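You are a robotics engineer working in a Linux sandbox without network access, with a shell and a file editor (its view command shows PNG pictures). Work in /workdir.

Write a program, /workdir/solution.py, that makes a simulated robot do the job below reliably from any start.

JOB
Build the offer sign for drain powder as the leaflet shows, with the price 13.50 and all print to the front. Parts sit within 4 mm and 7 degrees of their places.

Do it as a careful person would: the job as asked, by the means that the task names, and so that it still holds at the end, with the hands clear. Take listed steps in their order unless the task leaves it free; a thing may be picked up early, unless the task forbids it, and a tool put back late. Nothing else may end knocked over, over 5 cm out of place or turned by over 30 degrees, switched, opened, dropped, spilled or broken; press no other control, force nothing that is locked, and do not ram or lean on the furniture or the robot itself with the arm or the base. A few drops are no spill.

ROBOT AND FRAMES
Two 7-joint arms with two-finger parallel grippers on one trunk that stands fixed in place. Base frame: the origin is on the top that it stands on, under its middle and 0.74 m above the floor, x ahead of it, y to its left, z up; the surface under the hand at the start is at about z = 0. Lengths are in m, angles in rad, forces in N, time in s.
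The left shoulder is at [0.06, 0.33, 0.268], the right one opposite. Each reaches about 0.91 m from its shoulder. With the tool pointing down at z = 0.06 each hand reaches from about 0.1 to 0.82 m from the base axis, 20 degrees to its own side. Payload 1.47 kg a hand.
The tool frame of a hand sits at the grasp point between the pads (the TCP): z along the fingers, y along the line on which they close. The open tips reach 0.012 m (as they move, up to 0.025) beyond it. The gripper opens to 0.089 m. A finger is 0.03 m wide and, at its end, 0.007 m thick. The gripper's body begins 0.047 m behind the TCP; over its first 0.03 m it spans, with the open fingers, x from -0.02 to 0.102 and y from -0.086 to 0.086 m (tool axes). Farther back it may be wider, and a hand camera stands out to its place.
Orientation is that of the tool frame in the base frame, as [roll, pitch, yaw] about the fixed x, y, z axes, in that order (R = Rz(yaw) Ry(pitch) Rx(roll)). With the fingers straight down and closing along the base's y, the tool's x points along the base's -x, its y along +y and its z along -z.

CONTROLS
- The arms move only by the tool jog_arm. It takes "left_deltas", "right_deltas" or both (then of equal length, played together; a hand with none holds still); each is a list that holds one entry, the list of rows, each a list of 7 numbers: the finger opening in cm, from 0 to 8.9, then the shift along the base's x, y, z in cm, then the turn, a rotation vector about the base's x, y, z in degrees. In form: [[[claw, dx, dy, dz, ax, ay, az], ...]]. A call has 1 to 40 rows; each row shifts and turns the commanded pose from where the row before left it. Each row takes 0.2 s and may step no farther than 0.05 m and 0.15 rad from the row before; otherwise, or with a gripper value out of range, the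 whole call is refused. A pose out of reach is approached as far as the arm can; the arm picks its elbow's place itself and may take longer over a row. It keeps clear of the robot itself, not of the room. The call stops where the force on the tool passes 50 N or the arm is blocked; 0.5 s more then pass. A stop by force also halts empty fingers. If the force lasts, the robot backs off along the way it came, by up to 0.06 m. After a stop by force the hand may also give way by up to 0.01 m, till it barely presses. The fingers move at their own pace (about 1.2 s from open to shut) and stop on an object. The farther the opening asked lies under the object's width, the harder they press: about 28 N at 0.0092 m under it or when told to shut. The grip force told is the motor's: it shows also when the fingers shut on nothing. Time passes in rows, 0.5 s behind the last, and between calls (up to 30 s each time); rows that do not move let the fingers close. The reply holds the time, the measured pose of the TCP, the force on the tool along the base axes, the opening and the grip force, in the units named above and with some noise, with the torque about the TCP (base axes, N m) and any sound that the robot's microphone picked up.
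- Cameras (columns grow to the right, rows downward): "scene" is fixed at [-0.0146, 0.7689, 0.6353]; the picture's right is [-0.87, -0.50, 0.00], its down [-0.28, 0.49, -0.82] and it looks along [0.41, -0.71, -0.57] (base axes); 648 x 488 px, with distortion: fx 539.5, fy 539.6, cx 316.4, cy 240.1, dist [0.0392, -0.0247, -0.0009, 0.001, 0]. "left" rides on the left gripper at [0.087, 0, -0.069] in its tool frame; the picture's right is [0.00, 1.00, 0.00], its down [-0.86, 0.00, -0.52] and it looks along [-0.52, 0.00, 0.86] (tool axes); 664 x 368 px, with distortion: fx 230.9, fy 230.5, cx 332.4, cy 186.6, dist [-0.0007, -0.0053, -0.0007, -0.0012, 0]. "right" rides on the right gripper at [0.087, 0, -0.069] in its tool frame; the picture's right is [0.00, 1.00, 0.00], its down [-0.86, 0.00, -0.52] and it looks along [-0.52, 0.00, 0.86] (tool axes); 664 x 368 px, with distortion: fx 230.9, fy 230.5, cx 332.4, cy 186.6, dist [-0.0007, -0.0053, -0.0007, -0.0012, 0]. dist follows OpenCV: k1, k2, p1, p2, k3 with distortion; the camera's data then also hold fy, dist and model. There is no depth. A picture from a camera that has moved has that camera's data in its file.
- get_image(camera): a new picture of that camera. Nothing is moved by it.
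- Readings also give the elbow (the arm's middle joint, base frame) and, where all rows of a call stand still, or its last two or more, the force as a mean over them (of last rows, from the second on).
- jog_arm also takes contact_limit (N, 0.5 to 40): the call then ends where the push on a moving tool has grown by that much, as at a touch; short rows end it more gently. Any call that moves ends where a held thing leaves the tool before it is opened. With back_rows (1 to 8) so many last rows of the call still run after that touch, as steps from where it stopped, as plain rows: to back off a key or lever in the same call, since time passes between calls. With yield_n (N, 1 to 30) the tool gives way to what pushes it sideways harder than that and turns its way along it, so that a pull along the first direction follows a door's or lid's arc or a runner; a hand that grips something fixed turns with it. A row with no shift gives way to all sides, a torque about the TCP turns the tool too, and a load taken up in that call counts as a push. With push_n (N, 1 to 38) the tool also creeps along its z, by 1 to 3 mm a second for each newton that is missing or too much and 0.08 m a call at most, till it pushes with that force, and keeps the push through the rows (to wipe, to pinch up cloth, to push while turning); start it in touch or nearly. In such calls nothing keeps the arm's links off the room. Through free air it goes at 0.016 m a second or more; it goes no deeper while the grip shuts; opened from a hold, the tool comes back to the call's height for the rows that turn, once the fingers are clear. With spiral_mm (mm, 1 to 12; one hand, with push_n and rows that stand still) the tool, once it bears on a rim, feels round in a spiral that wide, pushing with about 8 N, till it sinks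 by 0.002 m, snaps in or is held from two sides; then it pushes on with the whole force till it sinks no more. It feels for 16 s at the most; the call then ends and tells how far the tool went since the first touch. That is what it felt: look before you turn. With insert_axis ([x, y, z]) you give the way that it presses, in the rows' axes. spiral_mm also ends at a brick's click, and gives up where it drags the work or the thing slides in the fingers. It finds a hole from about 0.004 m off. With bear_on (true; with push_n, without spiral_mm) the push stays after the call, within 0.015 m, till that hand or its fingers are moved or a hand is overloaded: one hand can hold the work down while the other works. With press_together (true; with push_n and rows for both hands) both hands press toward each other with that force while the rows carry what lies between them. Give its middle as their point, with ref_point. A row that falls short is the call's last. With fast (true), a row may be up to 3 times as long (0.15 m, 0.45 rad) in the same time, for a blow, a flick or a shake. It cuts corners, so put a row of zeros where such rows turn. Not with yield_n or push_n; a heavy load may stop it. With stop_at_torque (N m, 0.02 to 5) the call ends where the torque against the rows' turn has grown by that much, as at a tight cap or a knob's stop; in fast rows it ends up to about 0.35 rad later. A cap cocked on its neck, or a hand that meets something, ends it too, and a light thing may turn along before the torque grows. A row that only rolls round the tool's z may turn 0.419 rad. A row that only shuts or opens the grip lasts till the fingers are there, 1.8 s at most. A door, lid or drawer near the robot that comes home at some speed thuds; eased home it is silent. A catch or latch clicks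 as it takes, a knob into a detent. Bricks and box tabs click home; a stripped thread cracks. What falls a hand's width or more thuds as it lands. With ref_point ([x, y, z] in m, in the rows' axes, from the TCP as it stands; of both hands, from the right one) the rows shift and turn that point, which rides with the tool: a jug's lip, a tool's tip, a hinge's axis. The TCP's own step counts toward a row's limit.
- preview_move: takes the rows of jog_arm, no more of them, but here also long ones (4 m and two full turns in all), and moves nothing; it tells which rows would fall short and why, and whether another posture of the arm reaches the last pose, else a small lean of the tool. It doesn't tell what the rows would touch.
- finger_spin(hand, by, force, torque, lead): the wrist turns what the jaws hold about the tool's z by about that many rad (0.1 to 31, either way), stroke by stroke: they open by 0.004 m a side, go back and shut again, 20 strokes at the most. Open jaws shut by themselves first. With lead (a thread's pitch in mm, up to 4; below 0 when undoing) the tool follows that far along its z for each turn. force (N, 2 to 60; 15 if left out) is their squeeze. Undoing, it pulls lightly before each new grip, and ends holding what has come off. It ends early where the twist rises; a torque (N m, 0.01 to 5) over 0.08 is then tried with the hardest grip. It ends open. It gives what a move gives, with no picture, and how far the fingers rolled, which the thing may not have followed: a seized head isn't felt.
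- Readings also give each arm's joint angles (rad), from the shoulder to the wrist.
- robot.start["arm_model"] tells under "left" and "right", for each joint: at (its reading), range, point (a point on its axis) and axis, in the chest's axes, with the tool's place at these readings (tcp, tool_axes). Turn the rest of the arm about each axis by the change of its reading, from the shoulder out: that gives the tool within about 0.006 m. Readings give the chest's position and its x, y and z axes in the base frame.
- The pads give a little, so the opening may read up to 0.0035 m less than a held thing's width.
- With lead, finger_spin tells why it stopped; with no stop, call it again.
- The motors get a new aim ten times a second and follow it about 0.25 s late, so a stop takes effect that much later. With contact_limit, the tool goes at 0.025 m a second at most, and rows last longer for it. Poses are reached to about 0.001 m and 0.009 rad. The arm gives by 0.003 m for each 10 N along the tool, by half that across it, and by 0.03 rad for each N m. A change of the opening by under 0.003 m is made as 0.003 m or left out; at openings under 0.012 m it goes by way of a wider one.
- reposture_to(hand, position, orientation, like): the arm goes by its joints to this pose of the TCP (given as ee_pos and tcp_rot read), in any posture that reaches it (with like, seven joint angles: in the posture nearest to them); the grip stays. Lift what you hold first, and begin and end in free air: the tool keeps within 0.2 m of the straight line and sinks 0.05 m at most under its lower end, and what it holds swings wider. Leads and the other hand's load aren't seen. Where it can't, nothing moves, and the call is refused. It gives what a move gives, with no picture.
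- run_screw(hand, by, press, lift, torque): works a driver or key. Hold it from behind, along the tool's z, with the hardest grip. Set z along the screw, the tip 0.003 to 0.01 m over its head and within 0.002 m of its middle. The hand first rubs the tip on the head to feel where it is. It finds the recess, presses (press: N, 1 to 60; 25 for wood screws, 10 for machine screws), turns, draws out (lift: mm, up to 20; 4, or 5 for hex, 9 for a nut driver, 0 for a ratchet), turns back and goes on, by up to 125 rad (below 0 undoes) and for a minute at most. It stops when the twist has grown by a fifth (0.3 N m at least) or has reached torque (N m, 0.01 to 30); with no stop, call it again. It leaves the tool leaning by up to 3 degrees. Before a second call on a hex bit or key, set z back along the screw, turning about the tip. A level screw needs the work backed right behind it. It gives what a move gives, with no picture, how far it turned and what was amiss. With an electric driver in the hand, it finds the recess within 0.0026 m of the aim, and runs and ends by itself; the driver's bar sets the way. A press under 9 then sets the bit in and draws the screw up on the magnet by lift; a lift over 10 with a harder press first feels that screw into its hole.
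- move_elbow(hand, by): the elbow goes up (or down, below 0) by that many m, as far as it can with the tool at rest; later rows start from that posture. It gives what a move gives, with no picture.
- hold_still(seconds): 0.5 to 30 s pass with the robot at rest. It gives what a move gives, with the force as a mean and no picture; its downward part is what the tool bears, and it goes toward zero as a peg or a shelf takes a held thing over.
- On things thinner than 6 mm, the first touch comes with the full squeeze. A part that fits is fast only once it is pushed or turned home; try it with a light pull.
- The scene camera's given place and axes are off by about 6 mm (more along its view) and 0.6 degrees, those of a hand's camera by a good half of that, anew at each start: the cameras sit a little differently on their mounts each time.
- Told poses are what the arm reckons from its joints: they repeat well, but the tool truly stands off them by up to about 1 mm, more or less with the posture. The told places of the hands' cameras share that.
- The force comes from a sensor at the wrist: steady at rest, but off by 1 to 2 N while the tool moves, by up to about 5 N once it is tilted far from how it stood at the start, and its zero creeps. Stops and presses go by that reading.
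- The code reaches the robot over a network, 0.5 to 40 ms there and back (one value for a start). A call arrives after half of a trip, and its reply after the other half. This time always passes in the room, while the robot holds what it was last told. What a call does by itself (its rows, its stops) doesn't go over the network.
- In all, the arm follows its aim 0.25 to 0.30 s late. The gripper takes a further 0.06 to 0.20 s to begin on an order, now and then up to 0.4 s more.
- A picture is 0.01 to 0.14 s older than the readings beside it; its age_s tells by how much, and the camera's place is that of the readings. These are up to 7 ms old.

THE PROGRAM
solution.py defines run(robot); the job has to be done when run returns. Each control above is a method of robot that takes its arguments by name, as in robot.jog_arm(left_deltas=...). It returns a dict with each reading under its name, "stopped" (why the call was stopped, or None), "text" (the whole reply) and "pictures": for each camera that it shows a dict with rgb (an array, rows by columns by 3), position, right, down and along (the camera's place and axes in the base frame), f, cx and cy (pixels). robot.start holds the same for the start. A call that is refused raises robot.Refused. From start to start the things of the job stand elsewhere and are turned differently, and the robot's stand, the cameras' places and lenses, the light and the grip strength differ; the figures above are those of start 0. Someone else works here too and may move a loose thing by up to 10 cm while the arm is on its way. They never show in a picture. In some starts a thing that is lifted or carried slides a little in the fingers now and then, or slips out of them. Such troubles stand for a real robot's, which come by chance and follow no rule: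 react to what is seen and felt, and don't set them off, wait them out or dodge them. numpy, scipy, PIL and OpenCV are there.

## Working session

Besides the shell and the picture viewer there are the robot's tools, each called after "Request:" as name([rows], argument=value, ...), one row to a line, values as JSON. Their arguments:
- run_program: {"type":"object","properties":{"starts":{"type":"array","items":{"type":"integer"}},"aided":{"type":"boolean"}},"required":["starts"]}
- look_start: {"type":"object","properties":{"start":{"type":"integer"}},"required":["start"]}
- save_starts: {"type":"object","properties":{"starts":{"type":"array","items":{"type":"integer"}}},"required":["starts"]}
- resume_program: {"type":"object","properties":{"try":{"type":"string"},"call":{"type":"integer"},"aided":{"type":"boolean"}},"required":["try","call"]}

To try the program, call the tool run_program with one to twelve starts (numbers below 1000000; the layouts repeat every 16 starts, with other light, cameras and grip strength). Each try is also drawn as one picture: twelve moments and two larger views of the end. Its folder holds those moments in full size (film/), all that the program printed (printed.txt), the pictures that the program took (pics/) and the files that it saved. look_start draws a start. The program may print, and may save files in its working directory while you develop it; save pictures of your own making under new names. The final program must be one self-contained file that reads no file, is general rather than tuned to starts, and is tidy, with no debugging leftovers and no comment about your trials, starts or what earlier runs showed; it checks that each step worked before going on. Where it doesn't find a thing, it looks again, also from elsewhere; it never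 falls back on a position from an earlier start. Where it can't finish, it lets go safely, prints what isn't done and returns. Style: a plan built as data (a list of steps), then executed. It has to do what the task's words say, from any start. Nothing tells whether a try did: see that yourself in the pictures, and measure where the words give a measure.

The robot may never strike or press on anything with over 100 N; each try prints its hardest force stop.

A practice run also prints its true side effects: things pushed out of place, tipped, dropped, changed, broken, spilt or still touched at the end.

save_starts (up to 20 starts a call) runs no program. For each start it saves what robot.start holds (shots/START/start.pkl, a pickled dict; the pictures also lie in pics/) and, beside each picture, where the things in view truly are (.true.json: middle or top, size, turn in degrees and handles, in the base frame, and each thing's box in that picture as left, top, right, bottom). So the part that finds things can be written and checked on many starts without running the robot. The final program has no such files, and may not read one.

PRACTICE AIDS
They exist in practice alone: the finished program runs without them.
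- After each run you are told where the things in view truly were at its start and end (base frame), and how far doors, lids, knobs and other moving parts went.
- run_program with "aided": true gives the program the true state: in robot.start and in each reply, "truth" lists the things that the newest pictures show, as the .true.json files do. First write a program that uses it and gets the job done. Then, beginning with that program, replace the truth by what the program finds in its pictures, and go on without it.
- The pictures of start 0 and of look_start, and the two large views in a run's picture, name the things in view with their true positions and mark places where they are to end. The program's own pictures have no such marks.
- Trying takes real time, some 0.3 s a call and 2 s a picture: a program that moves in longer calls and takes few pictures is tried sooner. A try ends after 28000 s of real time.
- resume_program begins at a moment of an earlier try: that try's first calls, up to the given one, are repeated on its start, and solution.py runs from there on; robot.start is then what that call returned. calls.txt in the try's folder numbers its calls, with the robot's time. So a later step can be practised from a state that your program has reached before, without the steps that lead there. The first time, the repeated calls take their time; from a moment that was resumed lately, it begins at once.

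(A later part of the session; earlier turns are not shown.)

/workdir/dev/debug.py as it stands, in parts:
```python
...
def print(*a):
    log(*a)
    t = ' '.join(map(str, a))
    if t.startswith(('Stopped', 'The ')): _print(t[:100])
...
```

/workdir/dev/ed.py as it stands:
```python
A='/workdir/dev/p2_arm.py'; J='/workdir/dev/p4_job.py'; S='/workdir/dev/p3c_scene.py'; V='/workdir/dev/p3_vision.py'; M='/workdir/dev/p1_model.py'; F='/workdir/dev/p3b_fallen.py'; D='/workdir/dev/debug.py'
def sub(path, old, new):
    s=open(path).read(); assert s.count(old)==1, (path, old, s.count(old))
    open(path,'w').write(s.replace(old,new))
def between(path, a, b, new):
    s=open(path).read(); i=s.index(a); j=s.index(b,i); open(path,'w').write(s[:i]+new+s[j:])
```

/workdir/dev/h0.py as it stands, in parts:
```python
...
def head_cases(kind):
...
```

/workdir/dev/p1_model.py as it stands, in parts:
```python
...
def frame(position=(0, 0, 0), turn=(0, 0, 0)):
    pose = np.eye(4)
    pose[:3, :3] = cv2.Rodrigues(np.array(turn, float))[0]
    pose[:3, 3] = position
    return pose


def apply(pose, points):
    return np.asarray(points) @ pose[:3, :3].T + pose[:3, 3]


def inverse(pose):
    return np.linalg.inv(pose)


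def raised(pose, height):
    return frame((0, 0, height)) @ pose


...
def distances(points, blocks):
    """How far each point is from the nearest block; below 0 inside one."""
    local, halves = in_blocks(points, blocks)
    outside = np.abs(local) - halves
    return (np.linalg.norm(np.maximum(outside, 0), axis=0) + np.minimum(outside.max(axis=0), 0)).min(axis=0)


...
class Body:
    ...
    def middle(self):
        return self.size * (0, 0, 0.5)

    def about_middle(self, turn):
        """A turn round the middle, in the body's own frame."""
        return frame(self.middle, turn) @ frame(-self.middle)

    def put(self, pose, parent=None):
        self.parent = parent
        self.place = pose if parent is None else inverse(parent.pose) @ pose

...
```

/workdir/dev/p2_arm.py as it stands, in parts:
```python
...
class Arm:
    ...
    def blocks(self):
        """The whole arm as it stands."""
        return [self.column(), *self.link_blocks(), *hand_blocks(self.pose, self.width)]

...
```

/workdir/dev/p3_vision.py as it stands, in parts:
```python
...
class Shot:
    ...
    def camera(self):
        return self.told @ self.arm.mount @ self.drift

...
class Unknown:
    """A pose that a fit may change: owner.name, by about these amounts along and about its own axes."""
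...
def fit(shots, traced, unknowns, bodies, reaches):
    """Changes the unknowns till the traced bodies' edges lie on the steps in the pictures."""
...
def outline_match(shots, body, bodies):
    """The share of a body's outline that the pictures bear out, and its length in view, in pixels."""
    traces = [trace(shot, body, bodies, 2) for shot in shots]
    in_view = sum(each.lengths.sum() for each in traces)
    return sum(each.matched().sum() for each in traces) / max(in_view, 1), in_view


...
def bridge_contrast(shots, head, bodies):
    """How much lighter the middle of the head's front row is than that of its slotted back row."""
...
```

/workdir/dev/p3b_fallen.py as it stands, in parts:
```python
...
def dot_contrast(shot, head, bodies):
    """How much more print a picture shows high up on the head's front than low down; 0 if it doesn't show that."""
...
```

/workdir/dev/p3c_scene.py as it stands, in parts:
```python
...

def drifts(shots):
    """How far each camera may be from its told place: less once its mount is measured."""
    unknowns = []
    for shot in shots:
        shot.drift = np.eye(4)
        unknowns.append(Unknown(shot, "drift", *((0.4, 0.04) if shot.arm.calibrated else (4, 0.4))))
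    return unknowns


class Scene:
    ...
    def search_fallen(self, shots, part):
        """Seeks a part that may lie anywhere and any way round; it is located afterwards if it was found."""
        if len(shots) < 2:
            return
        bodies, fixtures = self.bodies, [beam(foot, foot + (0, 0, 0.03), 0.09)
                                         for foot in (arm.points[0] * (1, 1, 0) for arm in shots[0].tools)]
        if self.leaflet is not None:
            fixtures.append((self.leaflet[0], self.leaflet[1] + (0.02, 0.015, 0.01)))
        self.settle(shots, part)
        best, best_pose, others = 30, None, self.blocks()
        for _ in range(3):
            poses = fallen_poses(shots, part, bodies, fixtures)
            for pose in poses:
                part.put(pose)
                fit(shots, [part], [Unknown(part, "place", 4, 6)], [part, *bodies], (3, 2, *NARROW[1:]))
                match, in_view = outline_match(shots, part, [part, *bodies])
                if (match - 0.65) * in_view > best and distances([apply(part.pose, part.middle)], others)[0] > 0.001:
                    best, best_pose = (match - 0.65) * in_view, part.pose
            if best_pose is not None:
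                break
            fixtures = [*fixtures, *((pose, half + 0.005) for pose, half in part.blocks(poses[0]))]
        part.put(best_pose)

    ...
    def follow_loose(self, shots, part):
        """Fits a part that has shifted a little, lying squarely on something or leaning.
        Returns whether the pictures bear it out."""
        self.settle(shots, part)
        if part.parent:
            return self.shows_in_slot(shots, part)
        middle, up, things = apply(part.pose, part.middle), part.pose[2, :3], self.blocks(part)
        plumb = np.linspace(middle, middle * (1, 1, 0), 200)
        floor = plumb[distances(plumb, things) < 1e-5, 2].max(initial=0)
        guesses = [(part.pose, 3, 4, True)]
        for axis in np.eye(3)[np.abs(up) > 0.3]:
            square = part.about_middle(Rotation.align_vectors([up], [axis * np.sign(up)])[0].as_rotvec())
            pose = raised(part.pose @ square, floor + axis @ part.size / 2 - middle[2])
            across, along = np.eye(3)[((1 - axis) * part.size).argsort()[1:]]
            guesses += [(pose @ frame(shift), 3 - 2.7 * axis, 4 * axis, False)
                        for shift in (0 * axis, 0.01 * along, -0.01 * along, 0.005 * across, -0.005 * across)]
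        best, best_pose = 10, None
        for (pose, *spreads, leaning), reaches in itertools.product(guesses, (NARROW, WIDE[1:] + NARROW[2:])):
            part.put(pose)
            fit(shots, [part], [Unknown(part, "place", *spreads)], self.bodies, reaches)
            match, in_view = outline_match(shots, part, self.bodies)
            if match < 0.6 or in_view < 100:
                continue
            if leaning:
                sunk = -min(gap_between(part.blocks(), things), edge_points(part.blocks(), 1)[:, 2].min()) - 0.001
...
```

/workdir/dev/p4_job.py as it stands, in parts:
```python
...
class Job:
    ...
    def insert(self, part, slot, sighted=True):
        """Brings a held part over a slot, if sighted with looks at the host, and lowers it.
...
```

```bash
cd /workdir; python3 - <<'E'
import sys; sys.path.insert(0,'dev')
from ed import *
sub(S,'''def drifts(shots):''','''def look_alikes(part, pose):
    """The pose and, since a thick part is nearly square from its ends, its quarter rolls."""
    return [pose @ part.about_middle((k * np.pi / 2, 0, 0)) for k in range(4 if part.thick else 1)]


def drifts(shots):''')
sub(S,'''            for pose in poses:
                part.put(pose)
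                fit(shots, [part], [Unknown(part, "place", 4, 6)]''','''            for pose in (each for found in poses for each in look_alikes(part, found)):
                part.put(pose)
                fit(shots, [part], [Unknown(part, "place", 4, 6)]''')
between(S,'''        middle, up, things = apply(part.pose, part.middle), part.pose[2, :3], self.blocks(part)''','''        best, best_pose = 10, None''','''        middle, things = apply(part.pose, part.middle), self.blocks(part)
        plumb = np.linspace(middle, middle * (1, 1, 0), 200)
        floor = plumb[distances(plumb, things) < 1e-5, 2].max(initial=0)
        guesses = []
        for rough in look_alikes(part, part.pose):
            up = rough[2, :3]
            guesses.append((rough, 3, 4, True))
            for axis in np.eye(3)[np.abs(up) > 0.3]:
                square = part.about_middle(Rotation.align_vectors([up], [axis * np.sign(up)])[0].as_rotvec())
                pose = raised(rough @ square, floor + axis @ part.size / 2 - middle[2])
                across, along = np.eye(3)[((1 - axis) * part.size).argsort()[1:]]
                guesses += [(pose @ frame(shift), 3 - 2.7 * axis, 4 * axis, False)
                            for shift in (0 * axis, 0.01 * along, -0.01 * along, 0.005 * across, -0.005 * across)]
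''')
E
cat > dev/h1.py <<'E'
exec(open('/workdir/dev/h0.py').read())
import time
kind=sys.argv[1]
for k,(tag,job,h,shots,t) in enumerate(head_cases(kind)):
    if len(sys.argv)>2 and k%2!=int(sys.argv[2]): continue
    t0=time.time(); sc=job.scene
    getattr(sc,kind)(shots,h)
    if not h.located: print(tag,'MISS'); continue
    m=outline_match(shots,h,sc.bodies); place=h.place; c=apply(h.pose,h.middle)
    s=f"{tag} e{np.linalg.norm(c-t['centre'])*1000:.0f} tilt {np.degrees(np.arccos(np.clip(h.pose[2,2],-1,1))):.0f}/{t['tilt']} z{c[2]*1000:.0f}/{t['centre'][2]*1000:.0f} m{m[0]:.2f} {time.time()-t0:.0f}s"
    if kind!='search_fallen':
        D=[];B=[]
        for turn in np.pi*np.eye(4,3,-1):
            h.place=place@h.about_middle(turn)
            D.append(max(3*dot_contrast(x,h,sc.bodies) for x in shots))
            b=[0]
            for x in shots:
                v=apply(inverse(h.pose),x.camera[:3,3])-h.middle
                if v[2]>.45*np.linalg.norm(v): b.append(bridge_contrast([x],h,sc.bodies))
            B.append(b[1:])
        s+=' D '+' '.join(f'{x:.1f}' for x in D)+' B '+'|'.join(' '.join(f'{x:.1f}' for x in b) for b in B)
    print(s,flush=True)
E
nproc; (python3 dev/h1.py search_fallen > /tmp/o0 2>&1 & python3 dev/h1.py follow_loose > /tmp/o1 2>&1; wait); cat /tmp/o0 /tmp/o1
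```

```text
2
33_8:193 e1 tilt 88/90 z16/17 m0.99 14s
34_8:193 e1 tilt 180/180 z20/20 m0.98 15s
34_9:321 e1 tilt 91/90 z17/17 m0.97 14s
46_84:192 e2 tilt 92/90 z17/17 m0.98 15s
46_92:198 e1 tilt 0/0 z19/20 m0.89 21s
47_96:319 e1 tilt 90/90 z16/17 m0.90 23s
47_96:464 e2 tilt 90/90 z16/17 m0.85 22s
47_96:534 e1 tilt 90/90 z86/86 m0.97 23s
47_98:560 e1 tilt 90/90 z17/17 m0.86 23s
47_98:707 e2 tilt 90/90 z18/17 m0.94 22s
51_114:210 e1 tilt 179/0 z20/20 m0.94 21s
51_117:230 MISS
51_117:252 e1 tilt 1/0 z20/20 m0.94 42s
51_117:364 e2 tilt 180/0 z19/20 m0.94 39s
33_8:222 e1 tilt 90/90 z17/17 m0.99 5s D 0.0 3.8 0.0 -0.3 B -0.3|0.4|-0.4|0.3
33_8:280 e1 tilt 90/90 z86/86 m1.00 5s D 3.1 0.0 0.0 0.0 B 1.1|0.0|-0.0|-1.1
33_8:302 e1 tilt 90/90 z86/86 m1.00 5s D 3.0 0.0 0.0 0.0 B 1.0|0.0|-0.0|-0.9
33_8:324 e1 tilt 90/90 z86/86 m1.00 5s D 3.0 0.0 0.0 0.0 B 1.1|-0.0|-0.0|-1.2
33_8:346 e1 tilt 90/90 z86/86 m1.00 5s D 3.1 0.0 0.0 0.0 B 1.0|-0.0|-0.0|-1.1
33_8:369 e1 tilt 90/90 z86/86 m1.00 5s D 3.1 0.0 0.0 0.0 B 1.0|0.0|-0.0|-1.1
33_8:391 e1 tilt 90/90 z86/86 m1.00 5s D 2.9 0.0 0.0 0.0 B 1.2|-0.0|-0.0|-1.3
33_8:413 e1 tilt 90/90 z86/86 m1.00 5s D 2.9 0.0 0.0 0.0 B 1.0|-0.0|-0.0|-1.0
33_8:436 e1 tilt 90/90 z86/86 m1.00 5s D 3.1 0.0 0.0 0.0 B 0.9|-0.0|-0.0|-1.1
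33_8:459 e1 tilt 90/90 z86/86 m1.00 5s D 3.0 0.0 0.0 0.0 B 1.0|0.0|-0.0|-1.0
34_8:221 e1 tilt 0/180 z20/20 m1.00 5s D 0.2 1.6 0.0 0.0 B -0.0 -0.0 -0.0 -0.0|||-0.0 -0.0 -0.0 -0.0
34_8:281 e1 tilt 90/90 z86/86 m0.98 5s D 1.7 0.0 0.0 0.1 B 1.0|-0.0|-0.0|-0.9
34_8:323 e1 tilt 180/0 z20/20 m0.99 5s D 0.1 2.0 0.0 0.0 B |0.6 1.1 0.9 1.1|-0.5 -1.0 -0.8 -1.0|
34_9:341 e1 tilt 90/90 z17/17 m0.99 5s D 0.0 0.0 0.0 0.0 B 0.2|0.1|-0.1|-0.1
46_84:234 e1 tilt 90/90 z17/17 m1.00 6s D 0.0 0.1 0.0 0.0 B 0.1|0.1|-0.1|-0.1
46_84:291 e0 tilt 90/90 z86/86 m0.99 7s D 2.6 0.0 0.0 0.0 B 0.8|-0.1|0.0|-0.8
46_84:329 e1 tilt 0/0 z20/20 m0.99 6s D 1.7 0.2 0.0 0.0 B 0.7 0.7 0.7 1.0|||-0.7 -0.8 -0.7 -0.9
46_92:218 e1 tilt 180/0 z20/20 m1.00 8s D 0.2 1.5 0.0 0.0 B |0.6 0.9 0.6 0.8|-0.6 -1.0 -0.5 -0.8|
47_96:339 e1 tilt 90/90 z17/17 m1.00 7s D 0.0 0.1 0.0 0.1 B -0.3|0.1|-0.0|0.2
47_96:397 e1 tilt 90/90 z17/17 m1.00 7s D 0.0 0.0 0.0 0.0 B 0.0|-0.2|0.2|-0.0
47_96:451 MISS
47_96:484 e1 tilt 90/90 z17/17 m1.00 6s D 0.0 0.0 0.0 0.0 B -0.2|0.2|-0.1|0.2
47_96:522 e1 tilt 90/90 z86/86 m1.00 6s D 0.0 0.0 2.9 0.1 B -0.0|-0.6|0.6|0.0
47_96:554 e1 tilt 90/90 z86/86 m1.00 5s D 3.0 0.0 0.0 0.0 B 0.6|0.0|-0.0|-0.6
47_96:591 e1 tilt 90/90 z86/86 m1.00 5s D 0.1 2.9 0.0 0.0 B -0.0|0.8|-0.8|0.0
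47_96:631 e1 tilt 180/0 z20/20 m0.99 6s D 0.6 2.0 0.0 0.0 B |0.4 0.9 0.7 0.8|-0.4 -0.8 -0.6 -0.8|
47_98:580 e1 tilt 90/90 z18/17 m0.96 7s D 0.0 -1.0 0.0 3.1 B -1.6|0.0|-0.0|1.6
47_98:626 e1 tilt 90/90 z17/17 m0.98 8s D 3.4 0.0 -1.0 0.0 B 0.8|-0.2|0.1|-0.8
47_98:695 MISS
47_98:738 e1 tilt 90/90 z18/17 m0.98 7s D 0.0 -2.0 0.0 3.1 B -0.8|0.0|0.0|0.7
47_98:785 e1 tilt 90/90 z86/86 m1.00 7s D 3.1 0.0 0.0 0.0 B 1.1|-0.0|0.0|-1.0
47_98:843 e1 tilt 0/0 z20/20 m0.96 7s D 2.3 0.5 0.0 0.0 B 0.6 1.0 0.9 1.0|||-0.7 -1.1 -0.7 -1.0
51_114:225 e1 tilt 0/0 z20/20 m1.00 5s D 0.0 0.0 0.4 0.0 B -0.7 -0.9 -0.8|||0.7 0.9 0.8
51_114:273 e1 tilt 180/0 z20/20 m0.97 6s D 0.0 0.0 1.6 0.1 B |-0.7 -0.9 -0.6 -0.7|0.7 1.1 0.6 0.6|
51_117:267 e1 tilt 0/0 z20/20 m0.97 5s D 0.0 0.0 0.2 0.0 B -0.5 -0.6 -0.6|||0.5 0.7 0.6
51_117:294 e1 tilt 0/0 z20/20 m0.95 6s D 0.0 0.3 0.0 0.0 B 0.5 0.6 0.7|||-0.6 -0.5 -0.6
51_117:322 e1 tilt 0/0 z20/20 m0.95 5s D 0.0 0.3 0.0 0.0 B 0.5 0.6 0.7|||-0.5 -0.5 -0.7
51_117:350 e1 tilt 180/0 z20/20 m0.94 4s D 0.1 0.0 0.0 0.0 B |0.6 0.5 0.6|-0.6 -0.5 -0.6|
51_117:379 e1 tilt 0/0 z20/20 m0.93 5s D 0.0 0.0 0.2 0.0 B -0.5 -0.6 -0.5|||0.5 0.7 0.5
```

```bash
cd /workdir; ls dev; wc -l dev/p*.py; cat dev/build.sh
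```

```text
build.sh
c1.py
c10.py
c2.py
c3.py
c4.py
c5.py
c6.py
c7.py
c8.py
c9.py
debug.py
ed.py
errs.py
f0.py
f1.py
f1.sh
f2.py
f3.py
f4.py
f5.py
f5.sh
f6.py
fin.py
g1.py
g2.py
g3.py
g4.py
g5.py
g6.py
g7.py
h0.py
h1.py
h2.py
h3.py
h4.py
h5.py
heads.txt
hv.py
hv2.py
hv3.py
hv4.py
hv5.py
hv6.py
k1.py
k2.py
k3.py
k4.py
k5.py
kin0.py
l1.py
l2.py
l3.py
ld.py
lib0.py
m_base.npy
m_lbase.npy
mock.py
mont.py
off.py
old1
old2
old3
old4
old5
old6
old7
old8
one.sh
p1_model.py
p2_arm.py
p3_vision.py
p3b_fallen.py
p3c_scene.py
p4_job.py
probe2.py
r1.py
r2.py
rec.sh
resume.py
slides.py
sum.sh
t1.py
t2.py
t3.py
t4.py
t5.py
v1.py
v2.py
v3.py
v4.py
v5.py
vis0.py
w1.py
x_drop.py
x_grip.py
x_hand.py
x_inject.py
   247 dev/p1_model.py
   292 dev/p2_arm.py
   411 dev/p3_vision.py
   124 dev/p3b_fallen.py
   293 dev/p3c_scene.py
   760 dev/p4_job.py
   497 dev/probe2.py
  2624 total
#!/bin/bash
cd /workdir
cat dev/p1_model.py dev/p2_arm.py dev/p3_vision.py dev/p3b_fallen.py dev/p3c_scene.py dev/p4_job.py > solution.py
if [ "$1" = dbg ]; then cat dev/debug.py >> solution.py; fi
python3 -c "import ast;ast.parse(open('solution.py').read())" && wc -l solution.py
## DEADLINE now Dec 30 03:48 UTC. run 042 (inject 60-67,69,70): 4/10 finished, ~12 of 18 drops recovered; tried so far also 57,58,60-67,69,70
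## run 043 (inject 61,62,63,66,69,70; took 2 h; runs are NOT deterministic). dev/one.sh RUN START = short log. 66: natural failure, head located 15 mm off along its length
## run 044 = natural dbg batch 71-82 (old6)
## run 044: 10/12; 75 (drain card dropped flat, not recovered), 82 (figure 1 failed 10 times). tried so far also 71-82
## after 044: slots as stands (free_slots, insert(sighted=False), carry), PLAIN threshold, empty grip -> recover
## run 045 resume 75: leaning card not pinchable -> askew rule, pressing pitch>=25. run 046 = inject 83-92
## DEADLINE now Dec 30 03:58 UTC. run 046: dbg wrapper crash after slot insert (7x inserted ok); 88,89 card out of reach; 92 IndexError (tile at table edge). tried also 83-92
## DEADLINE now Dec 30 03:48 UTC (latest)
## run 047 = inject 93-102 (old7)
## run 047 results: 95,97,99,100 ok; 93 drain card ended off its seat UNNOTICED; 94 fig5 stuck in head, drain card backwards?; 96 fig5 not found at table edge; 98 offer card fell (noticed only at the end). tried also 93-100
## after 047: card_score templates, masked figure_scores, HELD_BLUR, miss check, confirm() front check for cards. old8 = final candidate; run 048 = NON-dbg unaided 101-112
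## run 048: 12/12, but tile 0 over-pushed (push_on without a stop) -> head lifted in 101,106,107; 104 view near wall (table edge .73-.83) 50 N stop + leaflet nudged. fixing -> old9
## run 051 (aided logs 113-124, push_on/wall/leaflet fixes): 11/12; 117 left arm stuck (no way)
```

```bash
cd /workdir; cat dev/p1_model.py dev/p2_arm.py
```

```text
"""Builds the offer sign for drain powder, priced 13.50, in the order of the leaflet.

Things are found with the hand cameras by fitting box models to colours and edges. A thing's
frame has its origin under its middle, x to the right as its print is read, y to its back and
z up. Poses are 4 x 4 matrices, lengths are in m and angles in rad unless a name says degrees.
"""
import itertools
from contextlib import suppress
from typing import NamedTuple

import cv2
import numpy as np
from scipy.optimize import linear_sum_assignment
from scipy.spatial.transform import Rotation


class Trouble(Exception):
    """A step did not work out."""


class NoWay(Trouble):
    """An arm does not reach a pose."""


class Lost(Trouble):
    """A fallen part cannot be recovered."""


# ---------------------------------------------------------------- geometry

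def frame(position=(0, 0, 0), turn=(0, 0, 0)):
    pose = np.eye(4)
    pose[:3, :3] = cv2.Rodrigues(np.array(turn, float))[0]
    pose[:3, 3] = position
    return pose


def apply(pose, points):
    return np.asarray(points) @ pose[:3, :3].T + pose[:3, 3]


def inverse(pose):
    return np.linalg.inv(pose)


def raised(pose, height):
    return frame((0, 0, height)) @ pose


def at_height(pose, height):
    return raised(pose, height - pose[2, 3])


def heading(pose):
    return np.arctan2(pose[1, 0], pose[0, 0])


def levelled(pose):
    """The pose set upright on the table."""
    return frame((*pose[:2, 3], 0), (0, 0, heading(pose)))


def turn_between(start, goal):
    """The rotation vector, in base axes, that takes one pose's axes to the other's."""
    return Rotation.from_matrix(goal[:3, :3] @ start[:3, :3].T).as_rotvec()


def twist(pose):
    """A pose as six numbers: its shift and its rotation vector."""
    return np.r_[pose[:3, 3], turn_between(np.eye(4), pose)]


DOWN = np.diag([-1.0, 1.0, -1.0, 1.0])
HALF_TURN = frame(turn=(0, 0, np.pi))


def hand_down(x, y, z, yaw):
    """Fingers down, with the hand's camera looking along the heading yaw."""
    return frame((x, y, z), (0, 0, yaw)) @ DOWN


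class Box(NamedTuple):
    x: float
    y: float
    width: float
    depth: float
    bottom: float
    top: float
    colour: str = "dark"

    def block(self, pose):
        """The box in the room, as the pose of its middle and its half sizes."""
        middle = frame((self.x, self.y, (self.bottom + self.top) / 2))
        return pose @ middle, np.array([self.width, self.depth, self.top - self.bottom]) / 2


def beam(start, end, half_width):
    """A square block from one point to another."""
    start, end = np.asarray(start, float), np.asarray(end, float)
    along = end - start
    turn = Rotation.align_vectors([along], [[0, 0, 1]])[0].as_rotvec()
    half = np.array([half_width, half_width, np.linalg.norm(along) / 2])
    return frame((start + end) / 2, turn), half


def edge_points(blocks, spacing=0.008):
    """Points along all edges of blocks."""
    points = []
    for pose, half in blocks:
        for axis in range(3):
            along = np.linspace(-1, 1, int(2 * half[axis] / spacing) + 2)
            sides = np.repeat([(-1.0, -1.0), (-1, 1), (1, -1), (1, 1)], len(along), axis=0)
            points.append(apply(pose, np.insert(sides, axis, np.tile(along, 4), axis=1) * half))
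    return np.vstack(points)


def in_blocks(points, blocks):
    """Points in the axes of every block, and the blocks' half sizes, by axis, block and point."""
    poses, halves = (np.array(each, np.float32) for each in zip(*blocks))
    turns = poses[:, :3, :3].transpose(2, 0, 1)
    local = turns @ np.float32(points).T - (turns * poses[:, :3, 3]).sum(axis=2, keepdims=True)
    return local, halves.T[..., None]


def distances(points, blocks):
    """How far each point is from the nearest block; below 0 inside one."""
    local, halves = in_blocks(points, blocks)
    outside = np.abs(local) - halves
    return (np.linalg.norm(np.maximum(outside, 0), axis=0) + np.minimum(outside.max(axis=0), 0)).min(axis=0)


def gap_between(blocks, others, spacing=0.008):
    return min(distances(edge_points(blocks, spacing), others).min(),
               distances(edge_points(others, spacing), blocks).min())


def hidden(eye, points, blocks):
    """Which points have a block between them and the eye."""
    local, halves = in_blocks(np.vstack([eye, points]), blocks)
    start, ray = local[..., :1], local[..., 1:] - local[..., :1]
    ray[ray == 0] = 1e-9
    low, high = (1e-4 - halves - start) / ray, (halves - 1e-4 - start) / ray
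    enter, leave = np.minimum(low, high).max(axis=0), np.maximum(low, high).min(axis=0)
    return ((enter < leave) & (leave > 0) & (enter < 1)).any(axis=0)


# ---------------------------------------------------------------- the kit

class Body:
    """A rigid thing of boxes, with slots in their tops. It may ride on a parent."""

    def __init__(self, name, boxes, slots=(), parent=None, place=None):
        self.name, self.boxes, self.slots = name, boxes, slots
        self.parent, self.place = parent, place
        self.edges = self._edges()

    def _edges(self):
        """Rows of: start, end and the normals of the two faces that meet there."""
        rows = []
        axes = np.eye(3)
        for box in [*self.boxes, *self.slots]:
            pose, half = box.block(np.eye(4))
            for along, (a, b) in enumerate([(1, 2), (0, 2), (0, 1)]):
                for side_a, side_b in itertools.product((-1, 1), repeat=2):
                    normals = [side_a * axes[a], side_b * axes[b]]
                    middle = pose[:3, 3] + (normals[0] + normals[1]) * half
                    if box in self.slots:
                        if along == 2 or side_b < 0:
                            continue
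                        normals = [axes[2], axes[2]]
                    reach = axes[along] * half
                    rows.append([middle - reach, middle + reach, *normals])
        return np.array(rows)

    @property
    def located(self):
        return self.place is not None and (not isinstance(self.parent, Body) or self.parent.located)

    @property
    def pose(self):
        return self.place if self.parent is None else self.parent.pose @ self.place

    @property
    def root(self):
        return self.parent.root if isinstance(self.parent, Body) else self

    @property
    def size(self):
        return np.array([self.boxes[0].width, self.boxes[0].depth, self.boxes[0].top])

    @property
    def thick(self):
        return self.size[1] > 0.02

    @property
    def middle(self):
        return self.size * (0, 0, 0.5)

    def about_middle(self, turn):
        """A turn round the middle, in the body's own frame."""
        return frame(self.middle, turn) @ frame(-self.middle)

    def put(self, pose, parent=None):
        self.parent = parent
        self.place = pose if parent is None else inverse(parent.pose) @ pose

    def rides_on(self, other):
        return self is other or (isinstance(self.parent, Body) and self.parent.rides_on(other))

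    def blocks(self, pose=None):
        pose = self.pose if pose is None else pose
        return [box.block(pose) for box in self.boxes]


def slab(width, depth, height, colour="dark"):
    return [Box(0, 0, width, depth, 0, height, colour)]


TILE_SLOTS = (-0.0627, -0.024, 0.024, 0.0627)
TILE_ROW, CARD_ROW = -0.0093, 0.0098
RACK = [(x * 0.054, -0.035) for x in (-1.5, -0.5, 0.5, 1.5)] + [(x * 0.054, 0.035) for x in (-1, 0, 1)]
SHEET, SHEET_LEAN = Box(0, 0, 0.42, 0.004, 0, 0.297), frame(turn=(np.radians(-28), 0, 0))
LEAFLET_TOP = 0.265
TABLE = Box(0.32, 0, 0.76, 1.24, -0.1, 0).block(np.eye(4))


def make_kit():
    """All bodies by name, with the parts in their holders and nothing located yet."""
    base = Body("base",
                [Box(0, 0, 0.1587, 0.1088, 0.005, 0.0125), Box(0, 0.012, 0.032, 0.024, 0.0145, 0.042, "red"),
                 Box(0, -0.04, 0.11, 0.012, 0.0145, 0.0245, "red")],
                [Box(0, 0.012, 0.0206, 0.0127, 0.014, 0.042), Box(0, -0.04, 0.1005, 0.0036, 0.014, 0.0245)])
    head = Body("head", slab(0.172, 0.034, 0.04, "red"),
                [Box(0, CARD_ROW, 0.1604, 0.0036, 0.024, 0.04)]
                + [Box(x, TILE_ROW, 0.0345, 0.0055, 0.026, 0.04) for x in TILE_SLOTS])
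    cards = Body("card holder", slab(0.245, 0.1, 0.022))
    figures = Body("figure holder", slab(0.215, 0.1, 0.018))
    stand = Body("post holder", slab(0.06, 0.06, 0.03))
    parts = [Body("post", slab(0.02, 0.012, 0.12, "metal"), (), stand, frame((0, 0, 0.006))),
             Body("offer card", slab(0.16, 0.003, 0.125, "yellow"), (), cards, frame((0.03, 0.035, 0.004)))]
    parts += [Body(f"product card {k}", slab(0.1, 0.003, 0.052, "printed"), (), cards, frame((x, -0.035, 0.01)))
              for k, x in enumerate((-0.06, 0.06))]
    parts += [Body(f"tile {k}", slab(0.034, 0.005, 0.066, "white"), (), figures, frame((x, y, 0.005)))
              for k, (x, y) in enumerate(RACK)]
    return {body.name: body for body in [base, head, cards, figures, stand, *parts]}


# ---------------------------------------------------------------- the arms

OPEN, PAD_MIDDLE = 0.089, 0.006
TRUNK = [Box(-0.018, 0, 0.186, 0.06, 0.075, 0.115).block(np.eye(4)),
         Box(0, 0, 0.086, 0.086, 0, 0.075).block(np.eye(4)),
         beam((0.005, 0, 0.11), (-0.14, 0, 0.63), 0.018)]
TRUNK_POINTS = edge_points(TRUNK, 0.03)
COLUMN_ROOM = 0.07
SWING_RADIUS = 0.38
FARTHEST = 0.59  # Up to this x, hand and wrist stay over the table and off the wall, however they turn.
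SWIVELS = np.array([0, 0.4, -0.4, 0.8, -0.8])


def finger_reach(opening):
    """How far the tips lie beyond the TCP."""
    return 0.025 - 0.013 * (opening / OPEN) ** 2.5


def hand_blocks(pose, opening):
    """Gripper body, camera and fingers."""
    boxes = [Box(-0.01, 0, 0.1, 0.11, -0.16, -0.075), Box(0.072, 0, 0.064, 0.04, -0.11, -0.047)]
    tip, side = finger_reach(opening), opening / 2
    for offset, thickness, start, end in [(0.0055, 0.011, tip - 0.06, tip), (0.0175, 0.025, -0.08, tip - 0.041),
                                          (0.025, 0.034, -0.08, tip - 0.062)]:
        boxes += [Box(0, sign * (side + offset), 0.032, thickness, start, end) for sign in (-1, 1)]
    return [box.block(pose) for box in boxes]


class Arm:
    """One arm: its readings, its kinematics and its moves."""

    def __init__(self, rig, side):
        self.rig, self.side = rig, side
        model = rig.state["arm_model"][side]
        chest = np.array(rig.state["chest position"])
        self.rest, self.limits = np.array(model["at"]), np.array(model["range"])
        self.limits[5, 0] = 0  # The wrist is never flipped over.
        self.points, self.axes = np.array(model["point"]) + chest, np.array(model["axis"])
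        self.axes /= np.linalg.norm(self.axes, axis=1, keepdims=True)
        tool_turn = Rotation.from_matrix(np.transpose(model["tool_axes"])).as_rotvec()
        self.tool = frame(np.array(model["tcp"]) + chest, tool_turn)
        self.sign = np.sign(self.points[0, 1])
        self.aim = self.pose
        self.claw, self.span = OPEN, 0
        self.mount, self.calibrated = np.eye(4), False
        self.parking = hand_down(-0.42, self.sign * 0.46, 0.38, -self.sign * 0.3)
        self.parked = [self.column(), *self.link_blocks(self.solve(self.parking, self.seeds(self.parking))[0][0])]

    @property
    def other(self):
        return next(arm for arm in self.rig.arms.values() if arm is not self)

    def reading(self, name):
        return np.array(self.rig.state[f"{self.side}_{name}"])

    @property
    def pose(self):
        return frame(self.reading("ee_pos"), Rotation.from_euler("xyz", self.reading("tcp_rot")).as_rotvec())

    @property
    def joints(self):
        return self.reading("joint angles")

    @property
    def width(self):
        return float(self.reading("gripper_width"))

    @property
    def loaded(self):
        """Whether the fingers are as far apart as what they last closed on is thick."""
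        return max(self.span - 0.004, 0.001) < self.width < self.span + 0.002

    def chain(self, postures):
        """Tool poses, joint points and joint axes for rows of joint angles."""
        count = len(postures)
        turns = Rotation.from_rotvec((self.axes * (postures - self.rest)[..., None]).reshape(-1, 3))
        turns = turns.as_matrix().reshape(count, 7, 3, 3)
        carry = np.tile(np.eye(4), (count, 1, 1))
        points, axes = np.zeros((2, count, 7, 3))
        for joint in range(7):
            points[:, joint] = carry[:, :3, :3] @ self.points[joint] + carry[:, :3, 3]
            axes[:, joint] = carry[:, :3, :3] @ self.axes[joint]
            carry[:, :3, :3] = carry[:, :3, :3] @ turns[:, joint]
            carry[:, :3, 3] = points[:, joint] - carry[:, :3, :3] @ self.points[joint]
        return carry @ self.tool, points, axes

    def seeds(self, goal):
        """Rough postures that face a pose, one for each swivel of the elbow."""
        x, y = goal[:2, 3] - self.points[0, :2]
        bearing = np.arctan2(y, x) * np.sign(self.axes[0, 2])
        return np.array([[bearing, -0.3, swivel, 2.2, 0, 1.2, 0] for swivel in SWIVELS])

    def solve(self, goal, seeds):
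        """Postures for a pose, each keeping its seed's third joint, and which of them reach it."""
        postures = np.array(seeds, float)
        for _ in range(40):
            tools, points, axes = self.chain(postures)
            turn = Rotation.from_matrix(goal[:3, :3] @ tools[:, :3, :3].transpose(0, 2, 1)).as_rotvec()
            error = np.hstack([goal[:3, 3] - tools[:, :3, 3], 0.3 * turn])
            slope = np.concatenate([np.cross(axes, tools[:, None, :3, 3] - points), 0.3 * axes], axis=2)
            slope[:, 2] = 0
            damped = slope.transpose(0, 2, 1) @ slope + 2e-4 * np.eye(6)
            step = (slope @ np.linalg.solve(damped, error[..., None]))[..., 0]
            postures += step / np.maximum(1, np.abs(step).max(axis=1, keepdims=True) / 0.5)
            postures[:, :6] = np.clip(postures[:, :6], *self.limits[:6].T)
        postures[:, 6] = (postures[:, 6] + np.pi) % (2 * np.pi) - np.pi
        return postures, np.linalg.norm(error, axis=1) < 0.001

    def column(self):
        shoulder = self.points[0]
        return beam(shoulder * [1, 1, 0], shoulder + [0, 0, 0.06], 0.052)

    def link_blocks(self, posture=None):
        """Upper arm, forearm and wrist."""
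        points = self.chain(np.array([self.joints if posture is None else posture]))[1][0]
        return [beam(points[a], points[b], 0.045) for a, b in [(1, 3), (3, 4), (4, 6)]]

    def blocks(self):
        """The whole arm as it stands."""
        return [self.column(), *self.link_blocks(), *hand_blocks(self.pose, self.width)]

    def strain(self, posture, hand, obstacles):
        """How awkward a posture is: swivelled, near joint limits, or near the robot or things."""
        margin = np.minimum(posture - self.limits[:, 0], self.limits[:, 1] - posture)
        if margin.min() < 0.05:
            return np.inf
        upper, fore, wrist = self.link_blocks(posture)
        columns = np.array([arm.points[0, :2] for arm in (self, self.other)])
        own = min(distances(hand, [upper, *TRUNK, *self.other.parked[1:]]).min(),
                  np.linalg.norm(hand[hand[:, 2] < 0.33, None, :2] - columns, axis=2).min(initial=1) - COLUMN_ROOM,
                  distances(edge_points([wrist], 0.04), [self.column(), *TRUNK]).min(),
                  distances(TRUNK_POINTS, [upper, fore]).min())
        room = distances(obstacles, [upper, fore, wrist]).min()
        if own < 0 or room < 0.02:
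            return np.inf
        return (0.5 * abs(posture[2]) + 6 * np.maximum(0.3 - margin, 0).sum()
                + 40 * max(0.04 - own, 0) + 20 * max(0.08 - room, 0))

    def postures_for(self, goals, obstacles=()):
        """The least strained postures for a row of poses near each other, and their worst strain."""
        seeds = self.seeds(goals[0])
        obstacles = edge_points([*self.other.parked, *obstacles], 0.03)
        strains, path = np.zeros(len(seeds)), []
        for goal in goals:
            postures, reached = self.solve(goal, seeds)
            if path:
                reached &= np.abs(postures - seeds).max(axis=1) < 1.5
            strains[~reached | (apply(goal, [(0, 0, 0), (0, 0, -0.2)])[:, 0].max() > FARTHEST)] = np.inf
            hand = edge_points(hand_blocks(goal, 0.058), 0.02)
            for k in np.flatnonzero(np.isfinite(strains)):
                strains[k] = max(strains[k], self.strain(postures[k], hand, obstacles))
            path.append(postures)
            seeds = postures
        best = strains.argmin()
        return [postures[best] for postures in path], strains[best]

    def rows_to(self, goal, step=0.03, turn_step=0.12):
        shift, turn = goal[:3, 3] - self.aim[:3, 3], turn_between(self.aim, goal)
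        if np.linalg.norm(turn) < 0.001:
            turn = np.zeros(3)
        count = int(max(np.linalg.norm(shift) / step, np.linalg.norm(turn) / turn_step)) + 1
        return [[self.claw * 100, *(shift * 100 / count), *(np.degrees(turn) / count)]] * count

    def jog(self, rows, **options):
        """Runs rows and keeps track of the commanded pose. Returns why it stopped, if it did."""
        stopped = None
        for first in range(0, len(rows), 40):
            batch = [[float(value) for value in row] for row in rows[first:first + 40]]
            stopped = self.rig.call("jog_arm", **{f"{self.side}_deltas": [batch]}, **options)["stopped"]
            for row in np.array(batch):
                self.aim[:3, :3] = frame(turn=np.radians(row[4:]))[:3, :3] @ self.aim[:3, :3]
                self.aim[:3, 3] += row[1:4] / 100
            if stopped:
                break
        if stopped or not self.is_at(self.aim, 0.002, 0.015):
            self.aim = self.pose
        return stopped

    def is_at(self, goal, distance, angle):
        return (np.linalg.norm(goal[:3, 3] - self.pose[:3, 3]) < distance
                and np.linalg.norm(turn_between(self.pose, goal)) < angle)

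    def can_move(self, goal):
        reply = self.rig.robot.preview_move(**{f"{self.side}_deltas": [self.rows_to(goal)[:40]]})
        return "short" not in reply["text"]

    def move(self, goal, **options):
        """A straight move that has to arrive."""
        for _ in range(2):
            stopped = self.jog(self.rows_to(goal) + [[self.claw * 100] + [0] * 6], **options)
            if stopped:
                raise Trouble(f"the {self.side} hand was stopped: {stopped}")
            if self.is_at(goal, 0.002, 0.015):
                return
        raise NoWay(f"the {self.side} hand fell short")

    def feel(self, goal, force, step=0.03):
        """A straight move that ends at a touch of this force. Returns whether it touched."""
        return bool(self.jog(self.rows_to(goal, step), contact_limit=force))

    def push_on(self, floor):
        """Pushes down from a touch, past the drag of a tight slot, as long as that gains depth above a floor."""
        height = np.inf
        while floor < self.aim[2, 3] < height - 0.001:
            height = self.aim[2, 3]
            self.feel(raised(self.aim, -0.016), 8, 0.0012)

    def rub(self, draw):
        """Draws the tips, bearing down lightly, till they slip off or what is under them jams. Returns how far."""
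        start, force, steps = self.pose, self.reading("wrist_force"), int(np.linalg.norm(draw) / 0.012) + 1
        for step in [0] + [1] * steps:
            rows = self.rows_to(frame(step * draw / steps) @ self.aim, 0.004)
            self.jog(rows if step else 3 * rows, push_n=3, insert_axis=[0, 0, -1])
            if np.linalg.norm((self.reading("wrist_force") - force)[:2]) > 3.5 or (start - self.pose)[2, 3] > 0.003:
                break
        return (self.pose - start)[:3, 3] * (1, 1, 0)

    def shove(self, draw):
        """Draws the tips just over what they stand on, till what they push jams, and backs off a little."""
        self.move(raised(self.aim, 0.002))
        self.feel(frame(draw) @ self.aim, 4)
        self.move(frame(-0.004 * draw / np.linalg.norm(draw)) @ self.aim)

    def set_claw(self, opening):
        self.claw = opening
        self.jog([[opening * 100] + [0] * 6])

    def swing(self, goal, posture, splits=2):
        """A move by the joints through free air. If it is refused, it is tried straight or in two halves."""
        try:
            reply = self.rig.call("reposture_to", hand=self.side, position=goal[:3, 3].tolist(),
                                  orientation=Rotation.from_matrix(goal[:3, :3]).as_euler("xyz").tolist(),
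                                  like=posture.tolist())
        except self.rig.robot.Refused as refusal:
            if self.is_at(goal, 0.3, 0.8) and self.can_move(goal):
                return self.move(goal)
            if not splits:
                raise NoWay(f"the {self.side} arm finds no way: {refusal}") from None
            halfway = (self.joints[None] + posture) / 2
            pose = self.chain(halfway)[0][0]
            pose[2, 3] = max(pose[2, 3], (self.pose[2, 3] + goal[2, 3]) / 2)
            self.swing(pose, self.solve(pose, halfway)[0][0], splits - 1)
            return self.swing(goal, posture, splits - 1)
        self.aim = goal.copy() if self.is_at(goal, 0.003, 0.02) else self.pose
        if reply["stopped"]:
            raise Trouble(f"the {self.side} arm was stopped: {reply['stopped']}")
        if not self.is_at(goal, 0.025, 0.15):
            raise NoWay(f"the {self.side} arm did not arrive")

    def rise(self, height):
        """Goes straight up; where the arm can't, it does the rest by its joints."""
        goal = raised(self.aim, height - self.aim[2, 3])
        if height - self.aim[2, 3] > 0.003:
            stopped = self.jog(self.rows_to(goal))
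            if stopped:
                raise Trouble(f"the {self.side} hand was stopped: {stopped}")
            if self.pose[2, 3] < height - 0.03:
                self.swing(goal, self.joints)

    def route(self, goal, height):
        """Pairs of pose and posture that lead across at a height, near the shoulder, and down to a goal."""
        goals = [goal] if goal[2, 3] > height - 0.003 else [goal, at_height(goal, height)]
        postures, strain = self.postures_for(goals)
        if not np.isfinite(strain):
            raise NoWay(f"the {self.side} arm does not reach there")
        route, change = [], postures[-1] - self.joints
        stages = int(abs(change[0] + change[2]) / 0.9) + 1
        for stage in range(1, stages):
            posture = self.joints + change * stage / stages
            pose, shoulder = self.chain(posture[None])[0][0], self.points[0, :2]
            pose[:2, 3] = shoulder + SWING_RADIUS * (pose[:2, 3] - shoulder) / np.linalg.norm(pose[:2, 3] - shoulder)
            pose[2, 3] = max(pose[2, 3], height + 0.05)
            route.append((pose, self.solve(pose, [posture])[0][0]))
        return route + list(zip(goals[::-1], postures[::-1]))

    def sweep(self, route):
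        """Poses that the tool passes on a route."""
        postures = [self.joints, *(posture for _, posture in route)]
        return self.chain(np.vstack([np.linspace(a, b, 12) for a, b in zip(postures, postures[1:])]))[0]


class Rig:
    """The robot with its newest readings."""

    def __init__(self, robot):
        self.robot, self.state = robot, dict(robot.start)
        self.arms = {side: Arm(self, side) for side in ("right", "left")}

    def call(self, control, **arguments):
        reply = getattr(self.robot, control)(**arguments)
        self.state.update(reply)
        return reply
```

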